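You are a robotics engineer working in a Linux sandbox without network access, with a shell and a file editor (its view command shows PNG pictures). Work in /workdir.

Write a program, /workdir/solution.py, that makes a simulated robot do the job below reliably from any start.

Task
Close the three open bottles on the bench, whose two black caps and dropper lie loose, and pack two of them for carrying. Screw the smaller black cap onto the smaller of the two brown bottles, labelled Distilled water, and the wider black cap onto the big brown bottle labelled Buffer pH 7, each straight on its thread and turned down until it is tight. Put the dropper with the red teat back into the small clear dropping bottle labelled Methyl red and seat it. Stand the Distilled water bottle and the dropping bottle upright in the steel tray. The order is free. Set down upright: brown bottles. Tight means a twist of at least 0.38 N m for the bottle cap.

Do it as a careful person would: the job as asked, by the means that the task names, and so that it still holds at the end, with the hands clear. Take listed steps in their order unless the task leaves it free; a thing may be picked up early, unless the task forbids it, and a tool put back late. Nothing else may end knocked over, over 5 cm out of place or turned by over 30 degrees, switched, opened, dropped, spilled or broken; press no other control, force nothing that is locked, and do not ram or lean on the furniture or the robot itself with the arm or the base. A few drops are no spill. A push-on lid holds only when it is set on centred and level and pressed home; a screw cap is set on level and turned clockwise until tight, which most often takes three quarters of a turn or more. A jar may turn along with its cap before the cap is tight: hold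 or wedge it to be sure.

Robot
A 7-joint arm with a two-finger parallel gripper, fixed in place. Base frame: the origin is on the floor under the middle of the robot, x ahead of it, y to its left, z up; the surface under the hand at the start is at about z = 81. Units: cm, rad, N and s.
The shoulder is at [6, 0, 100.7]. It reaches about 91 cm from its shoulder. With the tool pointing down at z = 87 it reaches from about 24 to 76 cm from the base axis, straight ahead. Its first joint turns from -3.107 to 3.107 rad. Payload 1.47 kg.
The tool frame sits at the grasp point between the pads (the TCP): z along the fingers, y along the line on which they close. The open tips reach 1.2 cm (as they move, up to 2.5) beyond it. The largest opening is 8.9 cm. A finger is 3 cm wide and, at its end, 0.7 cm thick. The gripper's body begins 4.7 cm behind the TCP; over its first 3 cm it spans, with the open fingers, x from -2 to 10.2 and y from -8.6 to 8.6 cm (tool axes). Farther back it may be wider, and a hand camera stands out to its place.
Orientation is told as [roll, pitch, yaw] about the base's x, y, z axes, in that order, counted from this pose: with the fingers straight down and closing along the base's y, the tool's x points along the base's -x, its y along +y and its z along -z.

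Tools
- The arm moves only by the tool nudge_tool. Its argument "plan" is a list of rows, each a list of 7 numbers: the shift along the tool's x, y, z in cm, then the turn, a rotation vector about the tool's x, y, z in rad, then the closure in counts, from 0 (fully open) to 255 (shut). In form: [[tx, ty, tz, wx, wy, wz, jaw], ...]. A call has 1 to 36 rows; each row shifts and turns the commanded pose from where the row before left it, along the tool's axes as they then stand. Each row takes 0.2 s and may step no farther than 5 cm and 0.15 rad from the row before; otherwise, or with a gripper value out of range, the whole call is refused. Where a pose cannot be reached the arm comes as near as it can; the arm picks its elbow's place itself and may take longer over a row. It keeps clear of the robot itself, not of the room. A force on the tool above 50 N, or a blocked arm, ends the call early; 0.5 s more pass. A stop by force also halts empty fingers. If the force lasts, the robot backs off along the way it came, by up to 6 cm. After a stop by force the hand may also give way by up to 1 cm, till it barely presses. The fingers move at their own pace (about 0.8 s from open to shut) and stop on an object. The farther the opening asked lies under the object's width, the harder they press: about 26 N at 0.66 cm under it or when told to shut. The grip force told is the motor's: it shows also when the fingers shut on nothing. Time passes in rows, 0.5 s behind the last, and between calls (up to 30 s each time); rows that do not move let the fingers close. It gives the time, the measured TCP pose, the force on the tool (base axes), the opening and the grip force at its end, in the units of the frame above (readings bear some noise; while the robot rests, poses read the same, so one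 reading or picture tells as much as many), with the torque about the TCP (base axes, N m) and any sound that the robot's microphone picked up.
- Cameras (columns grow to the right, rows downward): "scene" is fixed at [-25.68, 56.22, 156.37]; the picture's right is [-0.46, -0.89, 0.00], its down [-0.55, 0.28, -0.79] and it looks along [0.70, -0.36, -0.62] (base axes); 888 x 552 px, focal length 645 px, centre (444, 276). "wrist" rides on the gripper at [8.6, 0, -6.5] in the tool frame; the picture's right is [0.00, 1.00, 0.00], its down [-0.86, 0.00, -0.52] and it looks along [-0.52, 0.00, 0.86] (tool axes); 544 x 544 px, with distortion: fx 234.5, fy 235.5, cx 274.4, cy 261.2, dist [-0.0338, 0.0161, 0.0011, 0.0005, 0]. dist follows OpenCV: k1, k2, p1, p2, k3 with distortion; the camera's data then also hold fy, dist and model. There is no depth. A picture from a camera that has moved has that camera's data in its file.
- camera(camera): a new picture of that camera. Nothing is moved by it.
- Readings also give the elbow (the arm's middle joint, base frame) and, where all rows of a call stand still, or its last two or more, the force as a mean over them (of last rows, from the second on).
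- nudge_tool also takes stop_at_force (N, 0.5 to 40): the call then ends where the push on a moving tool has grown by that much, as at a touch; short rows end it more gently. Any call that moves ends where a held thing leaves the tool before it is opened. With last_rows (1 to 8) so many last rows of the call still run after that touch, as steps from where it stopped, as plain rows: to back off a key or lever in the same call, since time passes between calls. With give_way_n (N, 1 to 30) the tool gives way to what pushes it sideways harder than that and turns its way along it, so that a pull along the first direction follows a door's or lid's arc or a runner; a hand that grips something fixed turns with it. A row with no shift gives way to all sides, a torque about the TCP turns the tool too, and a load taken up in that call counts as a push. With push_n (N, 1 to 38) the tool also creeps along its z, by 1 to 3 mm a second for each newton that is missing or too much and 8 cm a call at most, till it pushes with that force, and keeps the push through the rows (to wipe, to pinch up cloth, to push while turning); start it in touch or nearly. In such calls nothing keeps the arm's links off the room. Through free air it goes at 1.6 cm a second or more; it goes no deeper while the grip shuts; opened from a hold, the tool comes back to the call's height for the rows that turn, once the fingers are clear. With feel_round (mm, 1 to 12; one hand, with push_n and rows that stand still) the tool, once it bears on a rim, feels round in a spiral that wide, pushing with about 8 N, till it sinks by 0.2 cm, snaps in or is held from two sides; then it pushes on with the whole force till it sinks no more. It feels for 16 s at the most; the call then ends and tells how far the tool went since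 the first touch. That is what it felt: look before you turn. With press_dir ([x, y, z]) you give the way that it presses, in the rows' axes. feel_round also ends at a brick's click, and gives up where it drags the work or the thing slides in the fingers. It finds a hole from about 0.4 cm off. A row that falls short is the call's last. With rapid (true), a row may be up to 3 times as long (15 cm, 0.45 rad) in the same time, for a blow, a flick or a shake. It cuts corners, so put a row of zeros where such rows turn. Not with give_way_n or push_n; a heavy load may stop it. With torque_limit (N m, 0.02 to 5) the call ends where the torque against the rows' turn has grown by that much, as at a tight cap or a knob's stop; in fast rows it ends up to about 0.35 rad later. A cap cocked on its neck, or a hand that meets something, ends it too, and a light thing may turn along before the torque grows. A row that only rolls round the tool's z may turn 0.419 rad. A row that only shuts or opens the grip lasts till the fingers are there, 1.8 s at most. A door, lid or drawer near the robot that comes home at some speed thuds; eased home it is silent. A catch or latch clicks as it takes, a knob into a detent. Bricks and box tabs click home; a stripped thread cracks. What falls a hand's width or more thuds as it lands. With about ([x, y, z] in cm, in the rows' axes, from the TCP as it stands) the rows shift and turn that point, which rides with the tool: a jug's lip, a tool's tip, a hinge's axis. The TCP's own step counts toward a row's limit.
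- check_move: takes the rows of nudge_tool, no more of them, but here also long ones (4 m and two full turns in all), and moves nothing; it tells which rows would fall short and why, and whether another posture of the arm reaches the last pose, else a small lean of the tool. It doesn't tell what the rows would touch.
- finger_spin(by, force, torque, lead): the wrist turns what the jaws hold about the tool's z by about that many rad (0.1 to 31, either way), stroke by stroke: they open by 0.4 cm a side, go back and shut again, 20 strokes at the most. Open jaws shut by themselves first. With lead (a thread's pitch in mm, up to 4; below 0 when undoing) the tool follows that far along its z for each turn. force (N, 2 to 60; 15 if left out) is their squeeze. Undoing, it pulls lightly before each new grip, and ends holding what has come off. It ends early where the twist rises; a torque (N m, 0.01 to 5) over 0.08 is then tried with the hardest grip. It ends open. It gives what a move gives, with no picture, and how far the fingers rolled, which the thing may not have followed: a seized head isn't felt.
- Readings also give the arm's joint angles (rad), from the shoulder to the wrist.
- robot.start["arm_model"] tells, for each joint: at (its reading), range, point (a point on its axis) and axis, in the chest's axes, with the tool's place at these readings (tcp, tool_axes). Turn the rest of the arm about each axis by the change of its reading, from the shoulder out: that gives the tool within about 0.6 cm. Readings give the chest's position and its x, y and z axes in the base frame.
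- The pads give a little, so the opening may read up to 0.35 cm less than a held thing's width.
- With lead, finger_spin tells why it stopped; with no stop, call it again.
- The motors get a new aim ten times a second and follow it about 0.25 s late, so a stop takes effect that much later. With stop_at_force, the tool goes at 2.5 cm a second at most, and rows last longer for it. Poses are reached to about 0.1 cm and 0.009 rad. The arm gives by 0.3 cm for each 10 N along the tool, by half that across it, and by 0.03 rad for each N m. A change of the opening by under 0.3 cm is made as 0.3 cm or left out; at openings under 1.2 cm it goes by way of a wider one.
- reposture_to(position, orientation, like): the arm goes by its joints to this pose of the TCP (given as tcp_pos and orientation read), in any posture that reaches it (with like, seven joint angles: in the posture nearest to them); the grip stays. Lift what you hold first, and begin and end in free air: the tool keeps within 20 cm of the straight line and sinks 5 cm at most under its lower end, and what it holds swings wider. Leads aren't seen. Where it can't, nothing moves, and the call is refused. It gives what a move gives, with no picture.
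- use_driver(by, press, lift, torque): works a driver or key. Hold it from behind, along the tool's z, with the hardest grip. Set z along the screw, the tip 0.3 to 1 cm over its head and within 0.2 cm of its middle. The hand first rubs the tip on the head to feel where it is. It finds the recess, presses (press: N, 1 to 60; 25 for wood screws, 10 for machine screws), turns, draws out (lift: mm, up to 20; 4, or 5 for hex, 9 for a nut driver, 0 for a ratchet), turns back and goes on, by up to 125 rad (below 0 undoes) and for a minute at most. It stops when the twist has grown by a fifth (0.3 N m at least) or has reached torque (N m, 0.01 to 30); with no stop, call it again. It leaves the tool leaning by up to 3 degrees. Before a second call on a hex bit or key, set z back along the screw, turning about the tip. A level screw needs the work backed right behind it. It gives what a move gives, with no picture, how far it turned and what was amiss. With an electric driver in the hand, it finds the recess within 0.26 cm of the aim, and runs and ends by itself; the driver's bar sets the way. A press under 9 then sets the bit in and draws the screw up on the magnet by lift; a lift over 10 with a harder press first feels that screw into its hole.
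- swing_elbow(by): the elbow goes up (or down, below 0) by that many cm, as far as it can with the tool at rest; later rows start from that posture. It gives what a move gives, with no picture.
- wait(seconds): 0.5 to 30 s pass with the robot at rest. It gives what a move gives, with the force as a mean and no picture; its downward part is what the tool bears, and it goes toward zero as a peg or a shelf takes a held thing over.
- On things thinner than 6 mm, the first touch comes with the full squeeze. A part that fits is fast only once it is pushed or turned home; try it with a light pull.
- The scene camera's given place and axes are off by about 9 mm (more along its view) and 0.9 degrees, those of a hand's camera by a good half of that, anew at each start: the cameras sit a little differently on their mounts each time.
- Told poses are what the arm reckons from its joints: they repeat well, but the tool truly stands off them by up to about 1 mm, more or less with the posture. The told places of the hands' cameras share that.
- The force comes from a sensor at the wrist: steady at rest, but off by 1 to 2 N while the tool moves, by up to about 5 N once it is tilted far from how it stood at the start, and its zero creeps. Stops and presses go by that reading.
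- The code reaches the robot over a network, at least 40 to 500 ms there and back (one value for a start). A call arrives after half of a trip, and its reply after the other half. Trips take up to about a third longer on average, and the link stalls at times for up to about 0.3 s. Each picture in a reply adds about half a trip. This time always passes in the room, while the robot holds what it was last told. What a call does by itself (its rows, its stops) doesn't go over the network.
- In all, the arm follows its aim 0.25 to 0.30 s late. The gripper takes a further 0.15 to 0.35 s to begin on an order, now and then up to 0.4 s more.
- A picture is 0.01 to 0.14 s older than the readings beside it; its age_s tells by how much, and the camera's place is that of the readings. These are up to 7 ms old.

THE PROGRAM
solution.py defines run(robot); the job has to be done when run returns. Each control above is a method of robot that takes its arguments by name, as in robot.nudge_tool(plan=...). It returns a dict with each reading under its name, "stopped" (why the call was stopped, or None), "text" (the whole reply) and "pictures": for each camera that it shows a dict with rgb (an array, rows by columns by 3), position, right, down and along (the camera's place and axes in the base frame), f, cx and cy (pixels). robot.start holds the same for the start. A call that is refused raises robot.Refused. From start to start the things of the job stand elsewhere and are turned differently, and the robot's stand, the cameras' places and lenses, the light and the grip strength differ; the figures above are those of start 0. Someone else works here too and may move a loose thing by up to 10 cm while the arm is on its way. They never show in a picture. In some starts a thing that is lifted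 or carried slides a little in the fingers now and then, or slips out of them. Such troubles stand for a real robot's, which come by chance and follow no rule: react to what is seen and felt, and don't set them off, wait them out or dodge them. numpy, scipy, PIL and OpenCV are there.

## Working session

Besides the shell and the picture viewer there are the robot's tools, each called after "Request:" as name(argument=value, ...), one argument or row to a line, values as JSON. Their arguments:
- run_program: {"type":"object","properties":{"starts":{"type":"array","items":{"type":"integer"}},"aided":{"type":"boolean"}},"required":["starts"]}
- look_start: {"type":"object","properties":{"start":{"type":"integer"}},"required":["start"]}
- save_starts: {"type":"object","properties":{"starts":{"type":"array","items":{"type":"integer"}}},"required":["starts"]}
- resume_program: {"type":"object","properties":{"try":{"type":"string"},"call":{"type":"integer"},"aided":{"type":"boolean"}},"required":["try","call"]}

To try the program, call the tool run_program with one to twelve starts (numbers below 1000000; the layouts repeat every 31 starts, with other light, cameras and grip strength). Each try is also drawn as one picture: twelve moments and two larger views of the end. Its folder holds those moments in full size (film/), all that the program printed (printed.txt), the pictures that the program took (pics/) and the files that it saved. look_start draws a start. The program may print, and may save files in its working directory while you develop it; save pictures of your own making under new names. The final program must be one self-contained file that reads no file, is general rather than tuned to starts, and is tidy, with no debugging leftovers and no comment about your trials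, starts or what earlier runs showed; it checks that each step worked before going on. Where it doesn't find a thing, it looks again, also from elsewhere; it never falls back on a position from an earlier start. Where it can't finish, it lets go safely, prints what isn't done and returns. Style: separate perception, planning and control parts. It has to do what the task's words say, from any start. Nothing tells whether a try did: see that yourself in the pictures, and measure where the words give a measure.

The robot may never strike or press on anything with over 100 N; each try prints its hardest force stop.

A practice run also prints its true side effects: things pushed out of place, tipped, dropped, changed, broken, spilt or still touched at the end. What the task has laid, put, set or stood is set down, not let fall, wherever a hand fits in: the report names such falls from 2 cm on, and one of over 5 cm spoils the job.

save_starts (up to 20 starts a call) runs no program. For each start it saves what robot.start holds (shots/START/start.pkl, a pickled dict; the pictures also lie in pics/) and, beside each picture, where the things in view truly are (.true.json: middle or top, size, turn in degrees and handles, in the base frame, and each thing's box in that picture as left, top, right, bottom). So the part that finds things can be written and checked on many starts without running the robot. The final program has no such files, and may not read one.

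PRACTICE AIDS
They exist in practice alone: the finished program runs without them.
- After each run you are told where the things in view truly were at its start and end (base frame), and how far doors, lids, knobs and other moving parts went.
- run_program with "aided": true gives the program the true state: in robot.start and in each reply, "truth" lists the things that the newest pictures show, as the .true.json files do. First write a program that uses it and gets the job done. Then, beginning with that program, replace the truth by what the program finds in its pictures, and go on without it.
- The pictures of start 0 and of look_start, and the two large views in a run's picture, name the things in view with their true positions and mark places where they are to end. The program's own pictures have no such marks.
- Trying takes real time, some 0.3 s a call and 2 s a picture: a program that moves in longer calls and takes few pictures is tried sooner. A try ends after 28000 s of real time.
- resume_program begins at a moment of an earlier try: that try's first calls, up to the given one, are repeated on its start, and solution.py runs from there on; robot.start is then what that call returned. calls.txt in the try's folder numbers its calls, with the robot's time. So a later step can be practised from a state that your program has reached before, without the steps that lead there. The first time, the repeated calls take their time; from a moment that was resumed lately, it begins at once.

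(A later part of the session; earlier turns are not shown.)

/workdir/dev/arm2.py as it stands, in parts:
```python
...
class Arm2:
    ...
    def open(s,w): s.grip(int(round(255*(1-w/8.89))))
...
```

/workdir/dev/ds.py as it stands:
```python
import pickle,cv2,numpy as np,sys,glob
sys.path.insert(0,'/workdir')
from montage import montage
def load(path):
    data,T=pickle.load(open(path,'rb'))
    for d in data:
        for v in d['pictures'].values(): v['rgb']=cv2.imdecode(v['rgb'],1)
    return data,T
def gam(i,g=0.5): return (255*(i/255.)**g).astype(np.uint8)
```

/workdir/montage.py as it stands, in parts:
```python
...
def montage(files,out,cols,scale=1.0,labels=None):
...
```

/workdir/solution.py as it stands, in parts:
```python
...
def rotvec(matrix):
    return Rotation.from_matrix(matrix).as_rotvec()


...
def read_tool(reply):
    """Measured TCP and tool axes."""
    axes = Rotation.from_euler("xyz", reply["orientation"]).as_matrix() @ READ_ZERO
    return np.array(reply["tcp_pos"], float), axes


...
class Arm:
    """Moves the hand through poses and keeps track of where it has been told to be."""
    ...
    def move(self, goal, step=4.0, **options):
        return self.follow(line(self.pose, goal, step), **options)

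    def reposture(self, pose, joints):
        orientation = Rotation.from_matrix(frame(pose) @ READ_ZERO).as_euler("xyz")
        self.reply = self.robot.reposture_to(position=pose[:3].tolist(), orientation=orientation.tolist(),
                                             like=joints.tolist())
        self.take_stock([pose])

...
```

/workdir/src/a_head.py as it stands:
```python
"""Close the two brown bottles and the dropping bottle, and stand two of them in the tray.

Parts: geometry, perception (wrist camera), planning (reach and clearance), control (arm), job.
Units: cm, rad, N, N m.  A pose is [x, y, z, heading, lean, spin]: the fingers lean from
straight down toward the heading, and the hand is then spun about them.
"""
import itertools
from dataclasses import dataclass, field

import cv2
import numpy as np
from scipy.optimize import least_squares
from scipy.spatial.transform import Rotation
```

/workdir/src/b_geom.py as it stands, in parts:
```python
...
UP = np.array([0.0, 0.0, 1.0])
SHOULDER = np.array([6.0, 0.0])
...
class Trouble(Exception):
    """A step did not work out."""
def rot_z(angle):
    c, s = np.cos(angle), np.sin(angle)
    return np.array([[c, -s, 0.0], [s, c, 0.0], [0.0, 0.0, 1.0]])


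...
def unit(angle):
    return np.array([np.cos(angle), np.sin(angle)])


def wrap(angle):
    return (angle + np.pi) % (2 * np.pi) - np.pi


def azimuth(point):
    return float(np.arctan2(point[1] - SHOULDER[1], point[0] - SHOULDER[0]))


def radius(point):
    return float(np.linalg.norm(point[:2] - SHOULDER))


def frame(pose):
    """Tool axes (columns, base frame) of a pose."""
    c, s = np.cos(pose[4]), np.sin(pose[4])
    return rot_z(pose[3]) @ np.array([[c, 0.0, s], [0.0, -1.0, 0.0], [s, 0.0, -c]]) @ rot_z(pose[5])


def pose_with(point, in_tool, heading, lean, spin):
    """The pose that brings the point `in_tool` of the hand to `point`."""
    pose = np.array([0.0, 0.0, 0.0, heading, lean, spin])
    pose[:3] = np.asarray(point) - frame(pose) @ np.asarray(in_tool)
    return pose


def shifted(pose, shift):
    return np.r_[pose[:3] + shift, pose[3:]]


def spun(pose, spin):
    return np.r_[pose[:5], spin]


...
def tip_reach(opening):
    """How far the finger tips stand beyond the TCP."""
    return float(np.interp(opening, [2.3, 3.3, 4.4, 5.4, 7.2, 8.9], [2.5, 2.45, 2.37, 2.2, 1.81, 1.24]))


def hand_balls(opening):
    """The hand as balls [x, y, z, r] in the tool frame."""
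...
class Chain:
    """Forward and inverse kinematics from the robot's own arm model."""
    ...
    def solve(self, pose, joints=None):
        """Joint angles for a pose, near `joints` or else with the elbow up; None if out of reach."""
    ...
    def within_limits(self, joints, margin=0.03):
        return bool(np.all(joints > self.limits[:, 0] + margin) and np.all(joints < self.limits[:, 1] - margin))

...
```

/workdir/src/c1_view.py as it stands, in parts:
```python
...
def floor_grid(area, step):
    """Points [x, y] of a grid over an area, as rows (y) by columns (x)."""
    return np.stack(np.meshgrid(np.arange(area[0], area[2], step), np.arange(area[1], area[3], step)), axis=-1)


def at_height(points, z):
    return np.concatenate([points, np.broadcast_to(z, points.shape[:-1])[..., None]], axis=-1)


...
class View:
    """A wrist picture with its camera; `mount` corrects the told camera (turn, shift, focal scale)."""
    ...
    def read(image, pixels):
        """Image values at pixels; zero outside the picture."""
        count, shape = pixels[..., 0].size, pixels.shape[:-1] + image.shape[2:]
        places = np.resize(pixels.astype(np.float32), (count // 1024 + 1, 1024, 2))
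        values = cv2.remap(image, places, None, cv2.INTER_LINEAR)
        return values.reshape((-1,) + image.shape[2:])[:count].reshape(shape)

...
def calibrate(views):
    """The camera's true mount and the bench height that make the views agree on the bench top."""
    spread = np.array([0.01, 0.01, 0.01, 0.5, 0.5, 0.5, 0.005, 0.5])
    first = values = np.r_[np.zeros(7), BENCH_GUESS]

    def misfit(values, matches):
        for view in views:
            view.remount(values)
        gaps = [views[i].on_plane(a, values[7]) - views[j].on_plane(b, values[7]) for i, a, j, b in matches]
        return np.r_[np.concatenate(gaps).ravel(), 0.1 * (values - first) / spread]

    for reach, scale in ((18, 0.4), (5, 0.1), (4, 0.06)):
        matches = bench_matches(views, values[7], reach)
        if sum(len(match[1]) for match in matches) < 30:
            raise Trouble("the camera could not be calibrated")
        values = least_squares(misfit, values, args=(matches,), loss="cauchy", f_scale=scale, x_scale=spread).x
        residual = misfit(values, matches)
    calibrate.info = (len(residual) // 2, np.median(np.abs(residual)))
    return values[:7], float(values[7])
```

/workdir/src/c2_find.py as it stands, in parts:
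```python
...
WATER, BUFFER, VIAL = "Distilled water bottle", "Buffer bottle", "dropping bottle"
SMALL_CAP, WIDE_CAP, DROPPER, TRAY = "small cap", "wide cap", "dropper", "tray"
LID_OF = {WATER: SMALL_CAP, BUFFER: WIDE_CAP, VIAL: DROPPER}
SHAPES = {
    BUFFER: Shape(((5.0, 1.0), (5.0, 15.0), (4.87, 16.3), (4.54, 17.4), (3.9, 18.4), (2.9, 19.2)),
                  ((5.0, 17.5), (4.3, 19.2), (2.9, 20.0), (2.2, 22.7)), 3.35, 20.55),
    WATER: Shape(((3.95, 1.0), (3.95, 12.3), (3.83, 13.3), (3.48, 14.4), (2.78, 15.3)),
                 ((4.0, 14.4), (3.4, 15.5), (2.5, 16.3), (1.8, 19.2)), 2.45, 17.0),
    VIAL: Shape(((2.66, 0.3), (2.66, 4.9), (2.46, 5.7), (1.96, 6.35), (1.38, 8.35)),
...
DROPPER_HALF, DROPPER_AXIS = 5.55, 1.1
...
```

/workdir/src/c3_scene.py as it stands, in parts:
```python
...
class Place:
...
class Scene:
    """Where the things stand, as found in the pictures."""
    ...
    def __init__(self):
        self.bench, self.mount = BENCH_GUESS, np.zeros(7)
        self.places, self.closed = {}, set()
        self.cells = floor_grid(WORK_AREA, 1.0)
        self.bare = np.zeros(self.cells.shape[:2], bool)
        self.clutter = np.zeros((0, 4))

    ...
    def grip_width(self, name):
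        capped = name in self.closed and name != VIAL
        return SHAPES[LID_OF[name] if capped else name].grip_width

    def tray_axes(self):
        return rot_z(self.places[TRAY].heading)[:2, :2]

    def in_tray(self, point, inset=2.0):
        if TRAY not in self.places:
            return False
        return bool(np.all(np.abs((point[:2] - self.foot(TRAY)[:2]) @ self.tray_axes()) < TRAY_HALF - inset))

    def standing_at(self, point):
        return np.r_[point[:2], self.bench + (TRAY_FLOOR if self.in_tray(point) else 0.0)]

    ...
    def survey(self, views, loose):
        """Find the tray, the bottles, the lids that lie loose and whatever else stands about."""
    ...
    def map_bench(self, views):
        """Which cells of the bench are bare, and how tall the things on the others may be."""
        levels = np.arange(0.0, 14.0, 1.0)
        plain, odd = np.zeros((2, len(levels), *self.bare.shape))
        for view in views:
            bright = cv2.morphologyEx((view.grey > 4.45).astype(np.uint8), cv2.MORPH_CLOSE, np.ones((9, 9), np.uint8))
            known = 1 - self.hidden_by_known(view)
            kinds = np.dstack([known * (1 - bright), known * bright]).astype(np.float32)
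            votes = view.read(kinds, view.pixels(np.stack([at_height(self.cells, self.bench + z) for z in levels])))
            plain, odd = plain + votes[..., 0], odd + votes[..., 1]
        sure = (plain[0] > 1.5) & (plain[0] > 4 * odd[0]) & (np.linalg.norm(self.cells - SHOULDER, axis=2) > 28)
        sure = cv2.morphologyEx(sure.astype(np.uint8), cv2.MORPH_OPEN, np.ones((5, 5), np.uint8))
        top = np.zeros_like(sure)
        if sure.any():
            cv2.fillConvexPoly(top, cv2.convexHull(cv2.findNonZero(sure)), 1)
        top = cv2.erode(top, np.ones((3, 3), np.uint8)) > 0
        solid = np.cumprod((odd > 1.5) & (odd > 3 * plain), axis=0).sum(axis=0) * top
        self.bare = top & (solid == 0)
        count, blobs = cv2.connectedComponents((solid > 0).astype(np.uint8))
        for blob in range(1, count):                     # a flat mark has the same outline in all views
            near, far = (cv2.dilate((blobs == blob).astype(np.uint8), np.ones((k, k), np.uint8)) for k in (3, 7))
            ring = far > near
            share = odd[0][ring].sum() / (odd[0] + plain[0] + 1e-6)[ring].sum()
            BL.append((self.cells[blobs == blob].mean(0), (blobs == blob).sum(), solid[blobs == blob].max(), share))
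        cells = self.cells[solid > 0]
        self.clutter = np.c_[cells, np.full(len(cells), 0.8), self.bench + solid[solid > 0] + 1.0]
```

```bash
cd /workdir; for r in 012_start0 013_start0 ; do echo "=== $r"; cat runs/$r/printed.txt | cut -c1-200 | head -70; done
```

```text
=== 012_start0
[-0.31, 0.14, -0.05] [-0.2, -2.5, 17.9]
0 104.19 -19.9 [-0.25, 0.02, 0.04] [-0.7, -3.2, 17.9] 4.23      -21.0 rel 102.0
1 104.18 -22.4 [-0.2, 0.08, 0.09] [-0.4, -3.0, 17.6] 4.23      -21.0 rel 99.0
2 104.18 -24.7 [-0.23, 0.05, 0.12] [-0.7, -2.4, 17.9] 4.2      -21.0 rel 97.0
3 104.18 -27.4 [-0.26, 0.1, 0.22] [-0.4, -2.9, 17.8] 4.2      -21.0 rel 94.0
4 104.17 -29.6 [-0.23, 0.05, 0.24] [-0.4, -3.1, 17.7] 4.2      -21.0 rel 92.0
5 104.11 -32.4 [-0.21, -0.02, 0.24] [-0.7, -4.0, 17.5] 4.2      -21.0 rel 91.0
6 104.06 -34.9 [-0.23, 0.02, 0.22] [-1.2, -3.4, 17.6] 4.17      -21.0 rel 91.0
7 104.04 -37.0 [-0.31, -0.03, 0.34] [-1.7, -2.7, 17.6] 4.13      -21.0 rel 90.0
8 104.02 -39.8 [-0.29, 0.01, 0.41] [-0.6, -3.7, 17.6] 4.13      -21.0 rel 88.0
9 104.01 -42.2 [-0.33, 0.01, 0.42] [-0.6, -3.4, 17.7] 4.13      -21.0 rel 86.0
10 103.99 -44.5 [-0.3, -0.06, 0.46] [-1.6, -3.3, 17.7] 4.17      -21.0 rel 85.0
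11 103.98 -47.1 [-0.27, 0.07, 0.44] [-0.9, -2.0, 17.5] 4.17      -22.0 rel 83.0
12 103.97 -49.9 [-0.12, 0.01, 0.54] [0.0, -1.3, 17.3] 4.17      -24.0 rel 83.0
13 103.96 -52.1 [-0.23, -0.02, 0.52] [0.3, -1.1, 17.5] 4.17      -25.0 rel 82.0
14 103.95 -55.0 [-0.09, -0.03, 0.44] [-0.5, -1.4, 17.0] 4.17      -27.0 rel 82.0
15 103.94 -57.5 [-0.07, -0.06, 0.44] [-0.4, -1.4, 16.9] 4.17      -29.0 rel 81.0
=== 013_start0
[-0.04, 0.12, 0.01] [0.1, -0.5, 22.1]
0 101.11 -108.5 [-0.08, 0.06, 0.17] [-0.9, -1.2, 23.8] 3.33   -28.0 rel 83.0
1 101.1 -111.0 [-0.07, 0.05, 0.19] [-0.8, -1.1, 23.9] 3.33   -28.0 rel 80.0
2 101.1 -113.5 [-0.1, 0.1, 0.24] [-0.5, -1.0, 23.8] 3.33   -28.0 rel 77.0
3 101.09 -116.0 [-0.09, 0.04, 0.24] [-0.7, -1.6, 23.5] 3.33   -28.0 rel 75.0
4 101.08 -118.7 [-0.08, 0.1, 0.3] [-0.4, -1.5, 23.4] 3.33   -28.0 rel 72.0
5 101.08 -121.0 [-0.11, 0.09, 0.31] [-0.5, -1.6, 23.8] 3.33   -28.0 rel 70.0
6 101.07 -123.8 [-0.11, 0.11, 0.3] [-1.3, -1.6, 25.3] 3.33   -28.0 rel 68.0
7 101.05 -126.2 [0.0, 0.01, 0.35] [-0.8, -1.4, 23.6] 3.33   -28.0 rel 65.0
8 101.05 -128.6 [-0.04, 0.05, 0.41] [-0.6, -0.8, 23.6] 3.29   -30.0 rel 65.0
9 101.04 -131.3 [-0.06, 0.09, 0.45] [-0.2, -0.9, 23.7] 3.29   -33.0 rel 66.0
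10 101.04 -133.9 [-0.04, 0.06, 0.46] [-0.3, -1.0, 23.4] 3.33   -35.0 rel 65.0
11 101.02 -136.2 [0.0, 0.05, 0.47] [0.0, -0.3, 24.3] 3.33   -37.0 rel 65.0
12 101.0 -138.9 [0.18, -0.05, 0.43] [-0.7, -1.1, 23.0] 3.33   -39.0 rel 65.0
13 100.99 -141.7 [0.02, 0.07, 0.42] [0.8, -0.5, 23.2] 3.33   -42.0 rel 66.0
14 100.98 -144.0 [0.03, 0.04, 0.41] [-1.2, -0.7, 24.5] 3.33   -44.0 rel 66.0
15 100.96 -146.5 [0.08, -0.01, 0.47] [-0.4, -0.5, 25.9] 3.33   -46.0 rel 66.0
16 100.94 -149.3 [0.12, -0.01, 0.41] [-1.4, -0.4, 26.3] 3.33   -48.0 rel 65.0
17 100.89 -151.7 [0.1, -0.01, 0.45] [-0.3, -0.3, 24.1] 3.36   -50.0 rel 66.0
18 100.8 -154.5 [0.01, 0.03, 0.36] [-0.5, 0.4, 23.8] 3.36   -51.0 rel 66.0
19 100.71 -157.2 [-0.01, -0.04, 0.43] [-0.4, -0.4, 23.6] 3.39   -51.0 rel 66.0
20 100.6 -159.8 [0.07, -0.02, 0.32] [-0.7, -0.1, 23.5] 3.39   -51.0 rel 66.0
21 100.52 -162.3 [0.0, 0.02, 0.25] [-0.4, 0.3, 23.1] 3.43   -51.0 rel 66.0
```

```bash
cd /workdir; python - <<'E'
import re
s=open('src/c3_scene.py').read()
old=s[s.index("        count, blobs = cv2.connectedComponents"):]
new='''        count, blobs = cv2.connectedComponents((solid > 0).astype(np.uint8))
        for blob in range(1, count):                     # a flat mark keeps to its outline in all views
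            near, far = (cv2.dilate((blobs == blob).astype(np.uint8), np.ones((k, k), np.uint8)) for k in (3, 7))
            spill = odd[0][far > near].sum() / (odd[0] + plain[0] + 1e-6)[far > near].sum()
            solid[blobs == blob] = np.minimum(solid[blobs == blob], 2.0 + 200.0 * spill)
        cells = self.cells[solid > 0]
        self.clutter = np.c_[cells, np.full(len(cells), 0.8), self.bench + solid[solid > 0] + 1.0]
'''
s=s.replace(old,new)
open('src/c3_scene.py','w').write(s)
s=open('src/c1_view.py').read()
s=s.replace("""        residual = misfit(values, matches)
    calibrate.info = (len(residual) // 2, np.median(np.abs(residual)))
""","""        misfit(values, matches)
""")
open('src/c1_view.py','w').write(s)
E
cat > src/d_plan.py <<'E'


# ======================================================================================
# Planning
# ======================================================================================

NO_LOAD = np.zeros((0, 4))
CAP_HANG = 2.85                 # a gripped cap's lower edge lies this far beyond the TCP
CAP_DEPTH = 2.13                # how far a cap goes over the neck before its thread bears
STROKE = 2.3                    # a screwing stroke turns the hand from -STROKE to STROKE
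DROPPER_LEAN = 0.3              # lean of the fingers as they take the lying dropper
DROPPER_GRIP = 2.4              # the fingers' edge lies this far from the dropper's middle
DROPPER_SEAT = 1.25             # height of the seated dropper's tip over the bottle's foot
CARRY_CLEARANCE = 1.2


def line(start, goal, step=4.0, polar=False):
    """Poses from `start` (left out) to `goal`; with `polar`, on an arc round the robot."""
    turn = np.hypot(goal[4] - start[4], abs(goal[3] - start[3]) + abs(goal[5] - start[5]))
    length = np.linalg.norm(goal[:3] - start[:3]) * (1.2 if polar else 1.0)
    count = int(max(1, np.ceil(length / step), np.ceil(turn / 0.12)))
    poses = []
    for t in np.arange(1, count + 1) / count:
        pose = start + (goal - start) * t
        if polar:
            r = radius(start) + (radius(goal) - radius(start)) * t
            pose[:2] = SHOULDER + r * unit(azimuth(start) + (azimuth(goal) - azimuth(start)) * t)
        poses.append(pose)
    return poses


def polyline(corners, step=4.0):
    return [pose for a, b in zip(corners, corners[1:]) for pose in line(a, b, step)]


def gap_to_posts(balls, posts):
    """Least distance between balls [x, y, z, r] and upright cylinders [x, y, r, top]."""
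    if len(posts) == 0 or len(balls) == 0:
        return np.inf
    beside = np.linalg.norm(balls[:, None, :2] - posts[None, :, :2], axis=2) - posts[:, 2]
    above = balls[:, None, 2] - posts[:, 3]
    return float(np.min(np.hypot(np.maximum(beside, 0), np.maximum(above, 0)) - balls[:, None, 3]))


def roomiest(options, enough, least=0.3):
    """Of (plan, room) pairs, the first plan with room enough, else the one with most; None if all are too tight."""
    best = None
    for plan, room in options:
        if room >= enough:
            return plan
        if room > least:
            best, least = plan, room
    return best


def survey_poses(shift=0.0):
    """Poses from which the wrist camera overlooks the bench."""
    stations = ((1.5, 42, 116, 0.45, 0.0), (1.0, 42, 116, 0.45, 0.0), (0.5, 42, 116, 0.45, 0.0),
                (0.0, 42, 116, 0.45, 0.0), (0.55, 45, 114, 0.0, 1.5), (0.8, 38, 114, 0.0, 2.8),
                (1.05, 45, 114, 0.0, -1.5))
    return [np.array([*(SHOULDER + (r + 25 * abs(shift)) * unit(angle + shift)), z, angle + shift, lean, spin])
            for angle, r, z, lean, spin in stations]


def search_offsets(pitch, reach):
    """A honeycomb of level offsets, nearest first."""
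    count = int(reach / pitch) + 2
    points = [pitch * (i * unit(0.0) + j * unit(np.pi / 3))
              for i in range(-count, count + 1) for j in range(-count, count + 1)]
    return sorted((np.r_[point, 0.0] for point in points if np.linalg.norm(point) <= reach), key=np.linalg.norm)


@dataclass
class Grasp:
    pose: np.ndarray
    opening: float              # of the fingers as they come down
    rise: float                 # this far over the pose, the fingers are clear of the thing
    width: float                # what the fingers should close to
    load: np.ndarray            # the held thing as balls in the tool frame

    @property
    def hover(self):
        return shifted(self.pose, self.rise * UP)


class Paths:
    """Checks reach and clearance, and finds ways through free air."""

    def __init__(self, chain, scene):
        self.chain, self.scene = chain, scene

    def gap(self, pose, joints, hand, posts):
        """Clearance of arm and hand; the finger tips alone may come close to the bench."""
        placed = np.c_[hand[:, :3] @ frame(pose).T + pose[:3], hand[:, 3]]
        balls = np.vstack([placed, self.chain.balls(joints)])
        bulky = balls[balls[:, 3] > 1.6]
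        return min(gap_to_posts(balls, posts), float(np.min(bulky[:, 2] - bulky[:, 3])) - self.scene.bench)

    def room(self, poses, hand, posts, joints=None, least=0.0):
        """Least clearance along the poses; -1 if it is under `least` or a pose is out of reach."""
        limit_margin, room = (0.12 if joints is None else 0.02), np.inf
        for pose in poses:
            joints = self.chain.solve(pose, joints)
            if joints is None or not self.chain.within_limits(joints, limit_margin) or joints[3] < 0.3 + limit_margin:
                return -1.0
            room = min(room, self.gap(pose, joints, hand, posts))
            if room < least:
                return -1.0
        return room

    def raised(self, pose, height, may_lean):
        """The pose lifted to a height, leaning or drawn in as far as its reach asks."""
        pose = np.r_[pose[:2], max(pose[2], height), pose[3:]]
        for _ in range(12):
            joints = self.chain.solve(pose)
            if joints is not None and joints[3] > 0.6:
                break
            if may_lean and pose[4] < 0.7:
                pose[4] += 0.1
            else:
                pose[:2] -= 2.0 * unit(azimuth(pose))
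        return pose

    def ways(self, start, goal):
        """Ways from one pose to another: short ones may go straight, others go over the top of things."""
        if np.linalg.norm(goal[:2] - start[:2]) < 15.0:
            yield line(start, goal)
        for rise, may_lean in itertools.product((32, 28, 37, 22, 16, 43), (True, False)):
            first, second = (self.raised(p, self.scene.bench + rise, may_lean) for p in (start, goal))
            yield line(start, first) + line(first, second, polar=True) + line(second, goal)
        yield line(start, goal, polar=True)

    def route(self, start, joints, goal, hand):
        """Poses from here to the goal, with as much room as there is to be had."""
        posts = self.scene.posts()
        end = self.chain.solve(goal)
        if end is not None:
            tightest = min(self.gap(start, joints, hand, posts), self.gap(goal, end, hand, posts))
            for margin in (4.0, 2.0, 0.7):
                least = min(margin, tightest - 0.2)
                for poses in self.ways(start, goal):
                    if self.room(poses, hand, posts, joints, least) > -1.0:
                        return poses
        raise Trouble("no clear way for the arm")


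class Planner(Paths):
    """Chooses the poses for each step; a plan is None where there is no reach or room for it."""

    def close_ups(self, name, hand):
        """Poses that show a thing closely from different sides."""
        scene, poses = self.scene, []
        top = scene.foot(name) + UP * (scene.height(name) if name in SHAPES else 3.0)
        posts, nearest = scene.posts(), 16.0 if name == TRAY else 9.0
        for spin, leans in ((1.4, (0.0, 0.2, 0.4, 0.6)), (0.0, (0.55, 0.75)), (-1.6, (0.0, 0.2, 0.4, 0.6))):
            options = (pose_with(top, [1.5, 0.0, nearest + back], azimuth(top), lean, spin)
                       for back in (0.0, 5.0, 10.0, 16.0) for lean in leans)
            poses.append(roomiest(((pose, self.room([pose], hand, posts)) for pose in options), 3.0, 1.5))
        return [pose for pose in poses if pose is not None]

    def round_grasp(self, name, heading, lean, spin):
        """A grip on the neck or cap of an upright thing."""
        shape, width = SHAPES[name], self.scene.grip_width(name)
        height = shape.grip_floor + np.cos(lean) + 1.5 * np.sin(lean)
        pose = pose_with(self.scene.foot(name) + height * UP, [0, 0, tip_reach(width) - 1.0], heading, lean, spin)
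        load = np.array([[0.0, 0.0, CAP_HANG - 1.5, shape.girth]]) if name not in LID_OF else NO_LOAD
        return Grasp(pose, width + 2.4, self.scene.height(name) - shape.grip_floor + 1.5, width, load)

    def room_to_take(self, name, grasp):
        return self.room([grasp.pose] + line(grasp.pose, grasp.hover), hand_balls(grasp.opening),
                         self.scene.posts(without=[name]))

    def cap_grasps(self, cap):
        """Two grips from straight above and square to each other: the first only centres the cap."""
        def options():
            for spin in np.r_[-0.8:0.8:0.2, 0.8:1.2:0.2, -2.6:-0.8:0.2]:
                pair = [self.round_grasp(cap, azimuth(self.scene.foot(cap)), 0.0, spin + turn) for turn in (np.pi / 2, 0)]
                yield pair, min(self.room_to_take(cap, grasp) for grasp in pair)
        return roomiest(options(), 1.5)

    def screw_pose(self, bottle):
        """The pose in which the gripped cap meets the bottle's rim, at the start of a stroke."""
        rim = self.scene.foot(bottle) + UP * (SHAPES[bottle].height + CAP_HANG)
        pose = np.r_[rim, azimuth(rim), 0.0, -STROKE]
        low = shifted(pose, -3.0 * UP)
        sweep = polyline([shifted(pose, 2.0 * UP), low, spun(low, STROKE)])
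        room = self.room(sweep, hand_balls(6.0), self.scene.posts(without=[bottle]))
        return pose if room > 0.7 and self.chain.solve(pose)[3] > 0.6 else None

    def dropper_grasp(self):
        """A grip on the teat, with the fingers leaning toward the dropper's tip."""
        place = self.scene.places[DROPPER]
        along = np.r_[unit(place.heading), 0.0]
        corner = place.foot - DROPPER_GRIP * along + UP * (0.15 + 3.0 * np.sin(DROPPER_LEAN))
        heading = azimuth(corner) + wrap(place.heading - azimuth(corner))

        def options():
            for opening, skew, spin in itertools.product((3.8, 3.2), (0.0, 0.1, -0.1, 0.2, -0.2), (np.pi, -np.pi)):
                exact = pose_with(corner, [-1.5, 0.0, 2.5], heading, DROPPER_LEAN, spin)
                body = place.foot + DROPPER_AXIS * UP + np.outer(np.linspace(-1, 1, 9) * DROPPER_HALF, along)
                load = np.c_[(body - exact[:3]) @ frame(exact), np.linspace(1.1, 0.2, 9)]
                pose = pose_with(corner - 1.5 * along, [0.0, 0.0, 0.0], heading + skew, DROPPER_LEAN, spin)
                pose[:3] += rot_z(skew) @ (exact[:3] - pose[:3])
                grasp = Grasp(pose, opening, 5.0, 1.44, load)
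                yield grasp, self.room_to_take(DROPPER, grasp)
        return roomiest(options(), 1.2)

    def insertion(self, grasp):
        """The pose in which the held dropper is seated in its bottle."""
        seat = self.scene.foot(VIAL) + DROPPER_SEAT * UP
        posts = self.scene.posts(without=[VIAL, DROPPER])

        def options():
            for turn in sorted(np.arange(-2.4, 2.41, 0.2), key=abs):
                pose = pose_with(seat, grasp.load[-1, :3], azimuth(seat) + turn, np.pi / 2 - DROPPER_LEAN, 0.0)
                yield pose, self.room([pose] + line(pose, shifted(pose, 10.0 * UP)), hand_balls(4.0), posts)
        return roomiest(options(), 3.0, 0.8)

    def tracks(self, name, goal):
        """Ways for a carried thing's foot that keep low over what is in between, the best first."""
        scene, start, girth = self.scene, self.scene.foot(name), SHAPES[name].girth
        posts, found = scene.posts(without=[name]), []
        middle, span = (start + goal)[:2] / 2, np.linalg.norm(goal - start)
        for via in middle + floor_grid((-24, -24, 25, 25), 4.0).reshape(-1, 2) * min(1.0, span / 24):
            legs = [np.linspace(a, b, int(np.linalg.norm(b - a) / 1.5) + 2) for a, b in ((start[:2], via), (via, goal[:2]))]
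            points = np.vstack([legs[0], legs[1][1:]])
            along = np.r_[0.0, np.cumsum(np.linalg.norm(np.diff(points, axis=0), axis=1))]
            gaps = np.linalg.norm(points[:, None] - posts[:, :2], axis=2) - posts[:, 2] - girth
            margin = np.minimum(1.8, 0.6 + 0.5 * np.minimum(along, along[-1] - along))
            ground = np.where(gaps < margin[:, None], posts[:, 3], max(start[2], goal[2])).max(axis=1)
            heights = np.max(ground - np.maximum(np.abs(along - along[:, None]) - 1.0, 0.0), axis=1) + CARRY_CLEARANCE
            if scene.on_bench(points).all():
                found.append((along[-1] + 1.5 * np.sum(heights - scene.bench) / 3, at_height(points, heights)))
        return [track for _, track in sorted(found, key=lambda pair: pair[0])]

    def carry(self, name, goal):
        """A grasp, and the poses that take the thing upright and low to over `goal`, the last with its foot there."""
        foot, posts = self.scene.foot(name), self.scene.posts(without=[name])
        turns = (0.0, 0.4, -0.4, 0.8, -0.8, 1.3, -1.3, 1.9, -1.9, 2.6, -2.6)

        def best_turn(lean, place, enough):
            def options():
                for turn in turns:
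                    grasp = self.round_grasp(name, azimuth(place) + turn, lean, 0.0)
                    grasp.pose[:3] += place - foot
                    yield (turn, self.room_to_take(name, grasp)), self.room_to_take(name, grasp)
            return roomiest(options(), enough)

        def options():
            tracks = self.tracks(name, goal)
            for lean in (0.0, 0.2, 0.4, 0.6):
                first, last = best_turn(lean, foot, 2.0), best_turn(lean, goal, 2.0)
                if first is None or last is None:
                    continue
                grasp = self.round_grasp(name, azimuth(foot) + first[0], lean, 0.0)
                in_tool = (foot - grasp.pose[:3]) @ frame(grasp.pose)
                for track in tracks[:24:3]:
                    places = np.vstack([foot, track, goal])
                    shares = np.r_[0.0, np.linspace(0, 1, len(track)), 1.0]
                    poses = [pose_with(place, in_tool, azimuth(place) + first[0] + (last[0] - first[0]) * share, lean, 0.0)
                             for place, share in zip(places, shares)]
                    room = min(first[1], last[1], self.room(poses, hand_balls(grasp.width), posts))
                    yield (grasp, poses[1:]), room
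                    if room >= min(first[1], last[1]):
                        break
        return roomiest(options(), 2.0)

    def tray_spot(self, name):
        """Where a bottle is to stand: at the tray's end that the other bottle leaves free."""
        scene = self.scene
        other = WATER if name == VIAL else VIAL
        middle, axes = scene.foot(TRAY)[:2], scene.tray_axes()
        own_u, other_u = ((scene.foot(bottle)[:2] - middle) @ axes[:, 0] for bottle in (name, other))
        if scene.in_tray(scene.foot(other)):
            end = -np.sign(other_u)
        else:
            end = np.sign(own_u - other_u) if name == WATER else np.sign(own_u - other_u)
        near_side = np.sign((SHOULDER - middle) @ axes[:, 1])
        u, v = (4.3, 0.0) if name == WATER else (5.4, 1.8)
        return scene.standing_at(middle + axes @ [u * end, v * near_side])

    def spare_spots(self, name):
        """Bare places on the bench that a thing fits on, nearest first."""
        scene, girth = self.scene, SHAPES[name].girth
        clear = cv2.distanceTransform(scene.bare.astype(np.uint8), cv2.DIST_L2, 5) > girth + 2.0
        spots, posts = scene.cells[::2, ::2][clear[::2, ::2]], scene.posts(without=[name])
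        gaps = np.min(np.linalg.norm(spots[:, None] - posts[:, :2], axis=2) - posts[:, 2], axis=1)
        spots = [scene.standing_at(spot) for spot in spots[gaps > girth + 2.5] if not scene.in_tray(spot, 0.0)]
        return sorted(spots, key=lambda spot: np.linalg.norm(spot - scene.foot(name)))
E
python - <<'E'
s=open('/workdir/src/c3_scene.py').read()
s=s.replace('''        self.bare = np.zeros(self.cells.shape[:2], bool)
''','''        self.top = self.bare = np.zeros(self.cells.shape[:2], bool)
''')
s=s.replace('''    def standing_at(self, point):''','''    def on_bench(self, points):
        column, row = np.clip(np.round(points - self.cells[0, 0]).astype(int), 0, np.array(self.top.shape[::-1]) - 1).T
        return self.top[row, column]

    def standing_at(self, point):''')
s=s.replace('''        top = cv2.erode(top, np.ones((3, 3), np.uint8)) > 0
        solid = np.cumprod((odd > 1.5) & (odd > 3 * plain), axis=0).sum(axis=0) * top
        self.bare = top & (solid == 0)
''','''        self.top = cv2.erode(top, np.ones((3, 3), np.uint8)) > 0
        solid = np.cumprod((odd > 1.5) & (odd > 3 * plain), axis=0).sum(axis=0) * self.top
        self.bare = self.top & (solid == 0)
''')
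open('/workdir/src/c3_scene.py','w').write(s)
E
cat > dev/mk_scenes.py <<'E'
exec(open('dev/ds.py').read())
exec(''.join(open('src/'+f).read() for f in('a_head.py','b_geom.py','c1_view.py','c2_find.py','c3_scene.py')))
import time
LOG=lambda *a:None
cal=pickle.load(open('dev/cal.pkl','rb')); out=[]; S={}
for f,(m,b) in cal.items():
    data,T=load(f); sv=[View(d,m) for d in data if d['tag']=='survey']
    sc=Scene(); sc.bench=b; sc.survey(sv,{SMALL_CAP,WIDE_CAP,DROPPER})
    S[int(f.split('start')[1].split('/')[0])%31]=dict(bench=sc.bench,places={k:(p.foot,p.heading) for k,p in sc.places.items()},top=sc.top,bare=sc.bare,clutter=sc.clutter)
    im=np.zeros(sc.bare.shape+(3,),np.uint8); im[sc.bare]=70
    for x,y,r,top in sc.posts(): cv2.circle(im,(int(round(x+20)),int(round(y+30))),int(r),(255-int((top-81)*11),min(255,int((top-81)*18)),0 if r==.8 else 255),-1)
    if len(out)<12: out.append(im[::-1].copy())
    print(f,len(sc.places))
pickle.dump(S,open('dev/scenes.pkl','wb'))
montage(out,'view/a.png',4,3.0)
E
python dev/mk_scenes.py
```

```text
runs/020_start3/data.pkl 7
runs/020_start9/data.pkl 7
runs/021_start10/data.pkl 7
runs/022_start31/data.pkl 7
runs/022_start32/data.pkl 7
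runs/022_start33/data.pkl 7
runs/022_start35/data.pkl 7
runs/022_start36/data.pkl 7
runs/022_start37/data.pkl 7
runs/022_start38/data.pkl 7
runs/022_start39/data.pkl 7
runs/022_start42/data.pkl 7
runs/022_start44/data.pkl 7
runs/022_start45/data.pkl 7
runs/022_start46/data.pkl 7
```

View /workdir/view/a.png

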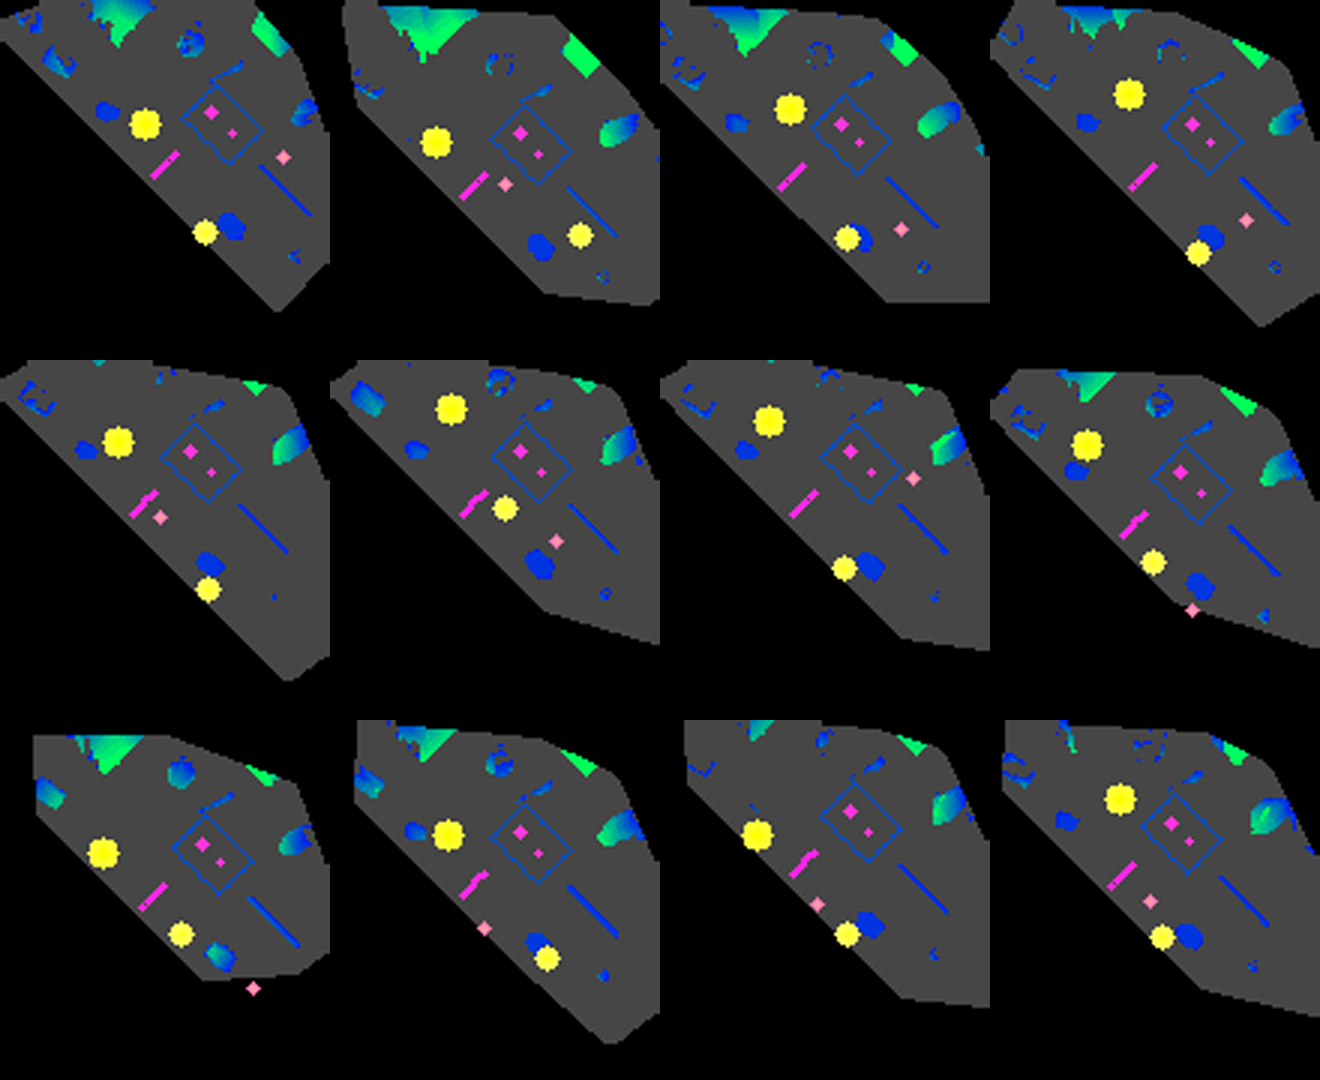

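```bash
cd /workdir; python - <<'E'
s=open('/workdir/src/c3_scene.py').read()
s=s.replace('''        top = np.zeros_like(sure)
        if sure.any():
''','''        for name in self.places.keys() & SHAPES.keys():
            sure[np.linalg.norm(self.cells - self.foot(name)[:2], axis=2) < SHAPES[name].girth + 1.0] = 1
        top = np.zeros_like(sure)
        if sure.any():
''')
open('/workdir/src/c3_scene.py','w').write(s)
E
python dev/mk_scenes.py >/dev/null
cat > dev/t_plan.py <<'E'
import pickle,json,time,sys
exec(''.join(open('src/'+f).read() for f in('a_head.py','b_geom.py','c1_view.py','c2_find.py','c3_scene.py','d_plan.py')))
np.set_printoptions(precision=2,suppress=True,linewidth=170)
S=pickle.load(open('dev/scenes.pkl','rb'))
def scene_of(s):
    sc=Scene()
    if s in S:
        d=S[s]; sc.places={k:Place(*v) for k,v in d['places'].items()}; sc.top,sc.bare,sc.clutter=d['top'],d['bare'],d['clutter']; return sc
    T={}
    for c in ('scene','wrist'):
        for t in json.load(open(f'shots/{s}/pics/000_{c}.true.json'))['things']:
            T[t['name']+str(t['size'][0])]=np.array(t.get('centre',t.get('top')))[:2]
    tr=T['steel tray17.0']; sc.places[TRAY]=Place(np.r_[tr,81.],np.pi*.75); u=unit(np.pi*.75)
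    for k,p in ((WATER,T['reagent bottle8.0']),(BUFFER,T['reagent bottle10.0']),(VIAL,T['dropping bottle5.1']),(SMALL_CAP,tr-4.5*u),(WIDE_CAP,tr+4.5*u)): sc.places[k]=Place(sc.standing_at(p))
    dr=[v for k,v in T.items() if k.startswith('dropper')]
    sc.places[DROPPER]=Place(np.r_[dr[0] if dr else tr-25*unit(np.pi/4)+4*u,81.],np.pi/4)
    v=(sc.cells-tr)@unit(np.pi/4); sc.top=sc.bare=(v>-34)&(v<20)
    return sc
if __name__=='__main__':
  for s in (map(int,sys.argv[1:]) if sys.argv[1:] else range(31)):
    st=pickle.load(open(f'shots/{s}/start.pkl','rb')); ch=Chain(st); sc=scene_of(s); pl=Planner(ch,sc); out=[]; t=time.time()
    for b in (WATER,BUFFER):
        g=pl.cap_grasps(LID_OF[b]); out.append('cap %s'%('NONE' if g is None else '%.1f/%.1f'%(g[1].pose[5],min(pl.room_to_take(LID_OF[b],x) for x in g))))
        out.append('screw %s r%.0f'%('NONE' if pl.screw_pose(b) is None else 'ok',radius(sc.foot(b))))
    for b in (WATER,BUFFER): sc.closed.add(b); del sc.places[LID_OF[b]]
    def drop():
        g=pl.dropper_grasp()
        if g is None: return 'drop NONE'
        i=pl.insertion(g)
        return 'drop %.1f ins %s'%(pl.room_to_take(DROPPER,g),'NONE' if i is None else '%.1f'%(i[3]-azimuth(sc.foot(VIAL))))
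    def pack(n):
        goal=pl.tray_spot(n); c=pl.carry(n,goal)
        out.append('%s %s'%(n[:3],'NONE' if c is None else 'l%.1f h%.1f rm%.1f'%(c[0].pose[4],max(p[2] for p in c[1])-c[0].pose[2],pl.room([c[0].pose]+c[1],hand_balls(c[0].opening),sc.posts(without=[n])))))
        sc.places[n]=Place(goal)
    out.append(drop()); pack(WATER); out.append(drop()); sc.closed.add(VIAL); del sc.places[DROPPER]; pack(VIAL)
    print(s,' | '.join(out),'%.1fs'%(time.time()-t))
E
python dev/t_plan.py
```

```text
0 cap -0.8/1.8 | screw ok r44 | cap 0.8/0.8 | screw ok r61 | drop 4.8 ins -0.4 | Dis l0.0 h5.3 rm13.6 | drop 4.8 ins 0.0 | dro l0.0 h5.3 rm3.4 1.2s
1 cap -0.8/1.6 | screw ok r45 | cap 1.0/0.8 | screw ok r63 | drop 3.1 ins 0.0 | Dis l0.2 h5.4 rm13.8 | drop 3.1 ins 0.0 | dro l0.0 h5.4 rm2.8 1.1s
2 cap -0.8/1.6 | screw ok r51 | cap 1.0/0.7 | screw NONE r75 | drop 4.6 ins 0.0 | Dis l0.2 h5.5 rm13.8 | drop 4.6 ins 0.0 | dro l0.0 h5.5 rm2.8 1.0s
3 cap -0.8/1.9 | screw ok r43 | cap 0.8/0.7 | screw ok r53 | drop 4.8 ins 1.0 | Dis l0.2 h5.4 rm13.8 | drop 4.8 ins 0.0 | dro l0.4 h5.4 rm2.3 1.9s
4 cap -0.8/1.7 | screw ok r41 | cap 1.0/0.8 | screw NONE r70 | drop 4.9 ins -0.4 | Dis l0.2 h5.2 rm13.4 | drop 4.9 ins 0.8 | dro l0.4 h5.2 rm1.0 1.6s
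5 cap -0.8/1.9 | screw ok r35 | cap -2.2/0.8 | screw ok r61 | drop 4.0 ins -0.4 | Dis l0.0 h5.4 rm13.7 | drop 4.7 ins -0.4 | dro l0.0 h5.4 rm3.1 1.3s
6 cap -0.8/1.8 | screw ok r38 | cap 0.8/0.6 | screw ok r46 | drop 4.7 ins 0.0 | Dis l0.0 h5.4 rm8.8 | drop 4.7 ins 0.0 | dro l0.0 h5.4 rm3.5 1.1s
7 cap -0.8/1.8 | screw ok r48 | cap -2.2/0.9 | screw ok r53 | drop 4.9 ins -0.8 | Dis l0.0 h5.2 rm13.7 | drop 4.9 ins -0.8 | dro l0.0 h5.2 rm2.0 0.9s
8 cap -0.8/1.6 | screw ok r40 | cap 1.0/0.8 | screw ok r51 | drop 4.7 ins -0.4 | Dis l0.2 h5.4 rm12.9 | drop 4.7 ins -0.4 | dro l0.0 h5.4 rm3.0 0.9s
9 cap -0.8/1.7 | screw ok r58 | cap -2.2/0.8 | screw ok r43 | drop NONE | Dis l0.0 h5.4 rm13.1 | drop NONE | dro l0.0 h5.4 rm1.8 0.9s
10 cap -0.8/1.9 | screw ok r37 | cap -0.6/0.8 | screw ok r56 | drop 4.7 ins -0.8 | Dis l0.0 h5.4 rm8.6 | drop 4.7 ins 0.0 | dro l0.0 h5.4 rm3.1 1.0s
11 cap -0.8/1.6 | screw ok r36 | cap 1.0/0.8 | screw NONE r66 | drop 4.7 ins -0.4 | Dis l0.0 h5.4 rm11.7 | drop 4.7 ins -0.4 | dro l0.0 h5.4 rm2.0 1.1s
12 cap -2.2/1.3 | screw ok r38 | cap 1.0/1.2 | screw ok r46 | drop 3.6 ins 0.0 | Dis l0.0 h5.4 rm13.7 | drop 4.7 ins 0.0 | dro l0.0 h5.4 rm2.7 0.7s
13 cap -0.8/1.6 | screw ok r29 | cap 1.0/0.7 | screw ok r58 | drop 4.7 ins 0.4 | Dis l0.0 h5.4 rm13.7 | drop 4.7 ins -0.2 | dro l0.0 h5.4 rm2.7 1.0s
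14 cap -0.8/1.6 | screw ok r31 | cap 1.0/0.8 | screw NONE r67 | drop 1.2 ins 0.4 | Dis l0.0 h5.3 rm13.7 | drop 4.8 ins -0.2 | dro l0.0 h5.3 rm2.7 1.1s
15 cap -0.8/1.8 | screw ok r45 | cap -2.2/0.9 | screw ok r49 | drop 4.7 ins 0.0 | Dis l0.0 h5.4 rm12.5 | drop 4.7 ins 0.0 | dro l0.0 h5.4 rm3.1 1.1s
16 cap 0.8/1.4 | screw ok r45 | cap -2.2/1.2 | screw ok r63 | drop 4.7 ins -1.4 | Dis l0.0 h5.4 rm12.3 | drop 4.7 ins 0.0 | dro l0.0 h5.4 rm3.1 0.8s
17 cap 0.8/1.4 | screw ok r37 | cap -2.2/1.2 | screw ok r54 | drop 4.7 ins -1.4 | Dis l0.0 h5.4 rm13.3 | drop 4.7 ins 0.0 | dro l0.0 h5.4 rm3.1 0.8s
18 cap 0.8/1.4 | screw ok r36 | cap -2.2/1.2 | screw ok r41 | drop 4.7 ins -1.0 | Dis l0.0 h5.4 rm10.7 | drop 4.7 ins 0.8 | dro l0.0 h5.4 rm1.4 0.6s
19 cap -2.2/1.3 | screw ok r54 | cap 1.0/1.2 | screw ok r60 | drop 4.7 ins -0.8 | Dis l0.0 h5.4 rm13.7 | drop 4.7 ins -0.8 | dro l0.0 h5.4 rm1.5 0.5s
20 cap 0.8/1.4 | screw ok r41 | cap -2.2/1.2 | screw ok r54 | drop 3.1 ins 0.0 | Dis l0.0 h5.4 rm13.7 | drop 4.7 ins 0.0 | dro l0.0 h5.4 rm3.1 0.4s
21 cap -2.4/1.4 | screw ok r50 | cap 0.8/1.1 | screw ok r58 | drop 4.7 ins -0.4 | Dis l0.0 h5.4 rm12.2 | drop 4.7 ins -0.4 | dro l0.0 h5.4 rm3.4 0.5s
22 cap 0.8/1.4 | screw ok r37 | cap -2.2/1.2 | screw ok r43 | drop 4.7 ins -2.2 | Dis l0.0 h5.4 rm10.7 | drop 4.7 ins 0.0 | dro l0.0 h5.4 rm3.1 0.5s
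23 cap 0.8/1.4 | screw ok r52 | cap -2.2/1.2 | screw NONE r69 | drop 4.7 ins 0.6 | Dis l0.2 h5.4 rm8.9 | drop 4.7 ins 0.0 | dro l0.4 h5.4 rm2.5 1.0s
24 cap 0.8/1.3 | screw ok r49 | cap 1.0/1.2 | screw ok r64 | drop 4.7 ins -0.4 | Dis l0.2 h5.4 rm12.1 | drop 4.7 ins -0.4 | dro l0.0 h5.4 rm1.8 0.7s
25 cap 0.8/1.4 | screw ok r49 | cap -2.2/1.2 | screw ok r55 | drop 4.7 ins 0.6 | Dis l0.2 h5.4 rm11.4 | drop 4.7 ins 0.0 | dro l0.0 h5.4 rm3.1 0.9s
26 cap -2.2/1.3 | screw ok r42 | cap 1.0/1.2 | screw ok r58 | drop 4.7 ins -0.4 | Dis l0.0 h5.4 rm13.7 | drop 4.7 ins -0.4 | dro l0.0 h5.4 rm2.7 0.7s
27 cap 0.8/1.4 | screw ok r41 | cap -2.2/1.2 | screw ok r49 | drop 4.7 ins 0.8 | Dis l0.0 h5.4 rm13.0 | drop 4.7 ins 0.0 | dro l0.4 h5.4 rm2.5 0.8s
28 cap -2.4/1.4 | screw ok r39 | cap 0.8/1.1 | screw ok r45 | drop NONE | Dis l0.0 h5.4 rm13.7 | drop NONE | dro l0.0 h5.4 rm3.5 0.6s
29 cap -2.2/1.3 | screw ok r38 | cap 1.0/1.2 | screw ok r46 | drop 3.6 ins 0.0 | Dis l0.0 h5.4 rm13.7 | drop 4.7 ins 0.0 | dro l0.0 h5.4 rm2.7 0.5s
30 cap 0.8/1.4 | screw ok r46 | cap -2.2/1.2 | screw ok r61 | drop 4.7 ins 0.0 | Dis l0.0 h5.4 rm13.5 | drop 4.7 ins 0.0 | dro l0.0 h5.4 rm1.7 0.4s
```

```bash
cd /workdir; cat > dev/x1.py <<'E'

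LOG=print
def run(robot):
    np.set_printoptions(precision=2,suppress=True,linewidth=170)
    chain=Chain(robot.start); arm=Arm(robot)
    P=lambda az,r,z,lean,spin: np.array([*(SHOULDER+r*unit(az)),z,az,lean,spin])
    p=P(.8,33,112,.3,0); arm.reposture(p,chain.solve(p))
    for sgn in (1,-1):
        for z in (112,):
            for s in (2.8,3.0,3.14,3.3,3.5,3.0,2.0):
                st=arm.move(P(.8,33,z,.3,sgn*s)); print(s,st,arm.joints,arm.reply['elbow'],rotvec(read_tool(arm.reply)[1].T@frame(P(.8,33,z,.3,sgn*s))),arm.reply['t'])
    arm.move(P(.8,33,112,.3,0)); print(arm.joints)
    arm.reply=robot.swing_elbow(by=20); print(arm.joints, arm.reply['text'][-200:])
E
cat src/{a_head,b_geom,c1_view,c2_find,c3_scene,d_plan,e_arm}.py dev/x1.py > solution.py
```

```text
(no output)
```

Request:
run_program(
  starts=[9],
  aided=true,
)

```text
start 9: the program ran to its end; ended at 41 s after 18 calls; force stops 0; side effects: none; picture: runs/023_start9/film.png
truly, at the start (base frame, cm): reagent bottle middle [63.2, 10.6, 90.6], turned 149.0 degrees; reagent bottle middle [14.8, 42.4, 92.3], turned 129.0 degrees; dropping bottle middle [37.5, 27.9, 85.2], turned 101.0 degrees; steel tray top [46.7, 41.0, 81.3], turned -45.0 degrees; dropper middle [27.3, 27.3, 82.1], turned -45.0 degrees
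truly, at the end (base frame, cm): reagent bottle middle [63.2, 10.6, 90.6], turned 149.0 degrees; reagent bottle middle [14.8, 42.4, 92.3], turned 129.0 degrees; dropping bottle middle [37.5, 27.9, 85.2], turned 101.0 degrees; steel tray top [46.7, 41.0, 81.3], turned -45.0 degrees; dropper middle [27.3, 27.3, 82.1], turned -45.0 degrees; bottle cap middle [49.5, 38.2, 82.7], turned -45.0 degrees; bottle cap middle [43.1, 44.6, 82.7], turned -45.0 degrees; steel tray middle [46.7, 41.0, 83.1], turned -45.0 degrees
2.8 None [ 0.   -0.88  0.46  2.29  0.48  1.4   2.34] [-13.6, 2.28, 123.0] [0. 0. 0.] 9.3
3.0 None [-0.04 -0.89  0.48  2.29  0.51  1.41  2.52] [-13.79, 3.2, 122.69] [ 0.   -0.   -0.01] 10.4
3.14 None [-0.07 -0.91  0.49  2.29  0.54  1.43  2.63] [-14.0, 4.0, 122.4] [0. 0. 0.] 11.4
3.3 None [-0.05 -0.9   0.48  2.29  0.52  1.42  2.81] [-13.9, 3.41, 122.61] [-0.  0.  0.] 12.5
3.5 None [-0.07 -0.91  0.49  2.29  0.53  1.43  3.  ] [-13.99, 3.89, 122.4] [ 0.01  0.   -0.  ] 13.6
3.0 None [-0.01 -0.88  0.47  2.29  0.49  1.4   2.54] [-13.59, 2.49, 123.0] [ 0.  0. -0.] 15.3
2.0 None [ 0.26 -0.8   0.33  2.31  0.33  1.32  1.69] [-11.5, -2.79, 124.62] [-0. -0.  0.] 17.7
2.8 None [ 1.56 -0.87 -0.45  2.29 -0.46  1.38 -2.37] [7.99, -19.29, 123.29] [ 0. -0.  0.] 27.1
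3.0 None [ 1.62 -0.88 -0.47  2.29 -0.5   1.41 -2.53] [9.39, -19.5, 122.88] [-0.01 -0.    0.  ] 28.1
3.14 None [ 1.66 -0.9  -0.49  2.29 -0.52  1.42 -2.65] [10.2, -19.82, 122.48] [ 0. -0.  0.] 29.2
3.3 None [ 1.7  -0.92 -0.5   2.29 -0.55  1.44 -2.78] [11.0, -20.01, 122.1] [ 0.    0.   -0.01] 30.2
3.5 None [ 1.79 -0.96 -0.54  2.27 -0.61  1.48 -2.92] [13.31, -20.21, 121.3] [-0. -0.  0.] 31.3
3.0 None [ 1.65 -0.9  -0.48  2.29 -0.52  1.42 -2.51] [9.99, -19.82, 122.59] [0. 0. 0.] 33.0
2.0 None [ 1.39 -0.81 -0.36  2.3  -0.35  1.33 -1.66] [4.6, -17.9, 124.41] [-0. -0. -0.] 35.5
[ 0.85 -0.74 -0.03  2.32 -0.03  1.26  0.02]
[ 0.84 -0.74 -0.03  2.32 -0.03  1.26  0.03] .03, 1.264, 0.028]
elbow: [-4.4, -11.9, 125.9]
out of reach, approached as far as the arm can: row 1
chest position: [-0.0, 0.0, 100.71]
chest axes: [[1.0, 0.0, 0.0], [0.0, 1.0, 0.0], [0.0, 0.0, 1.0]]
```

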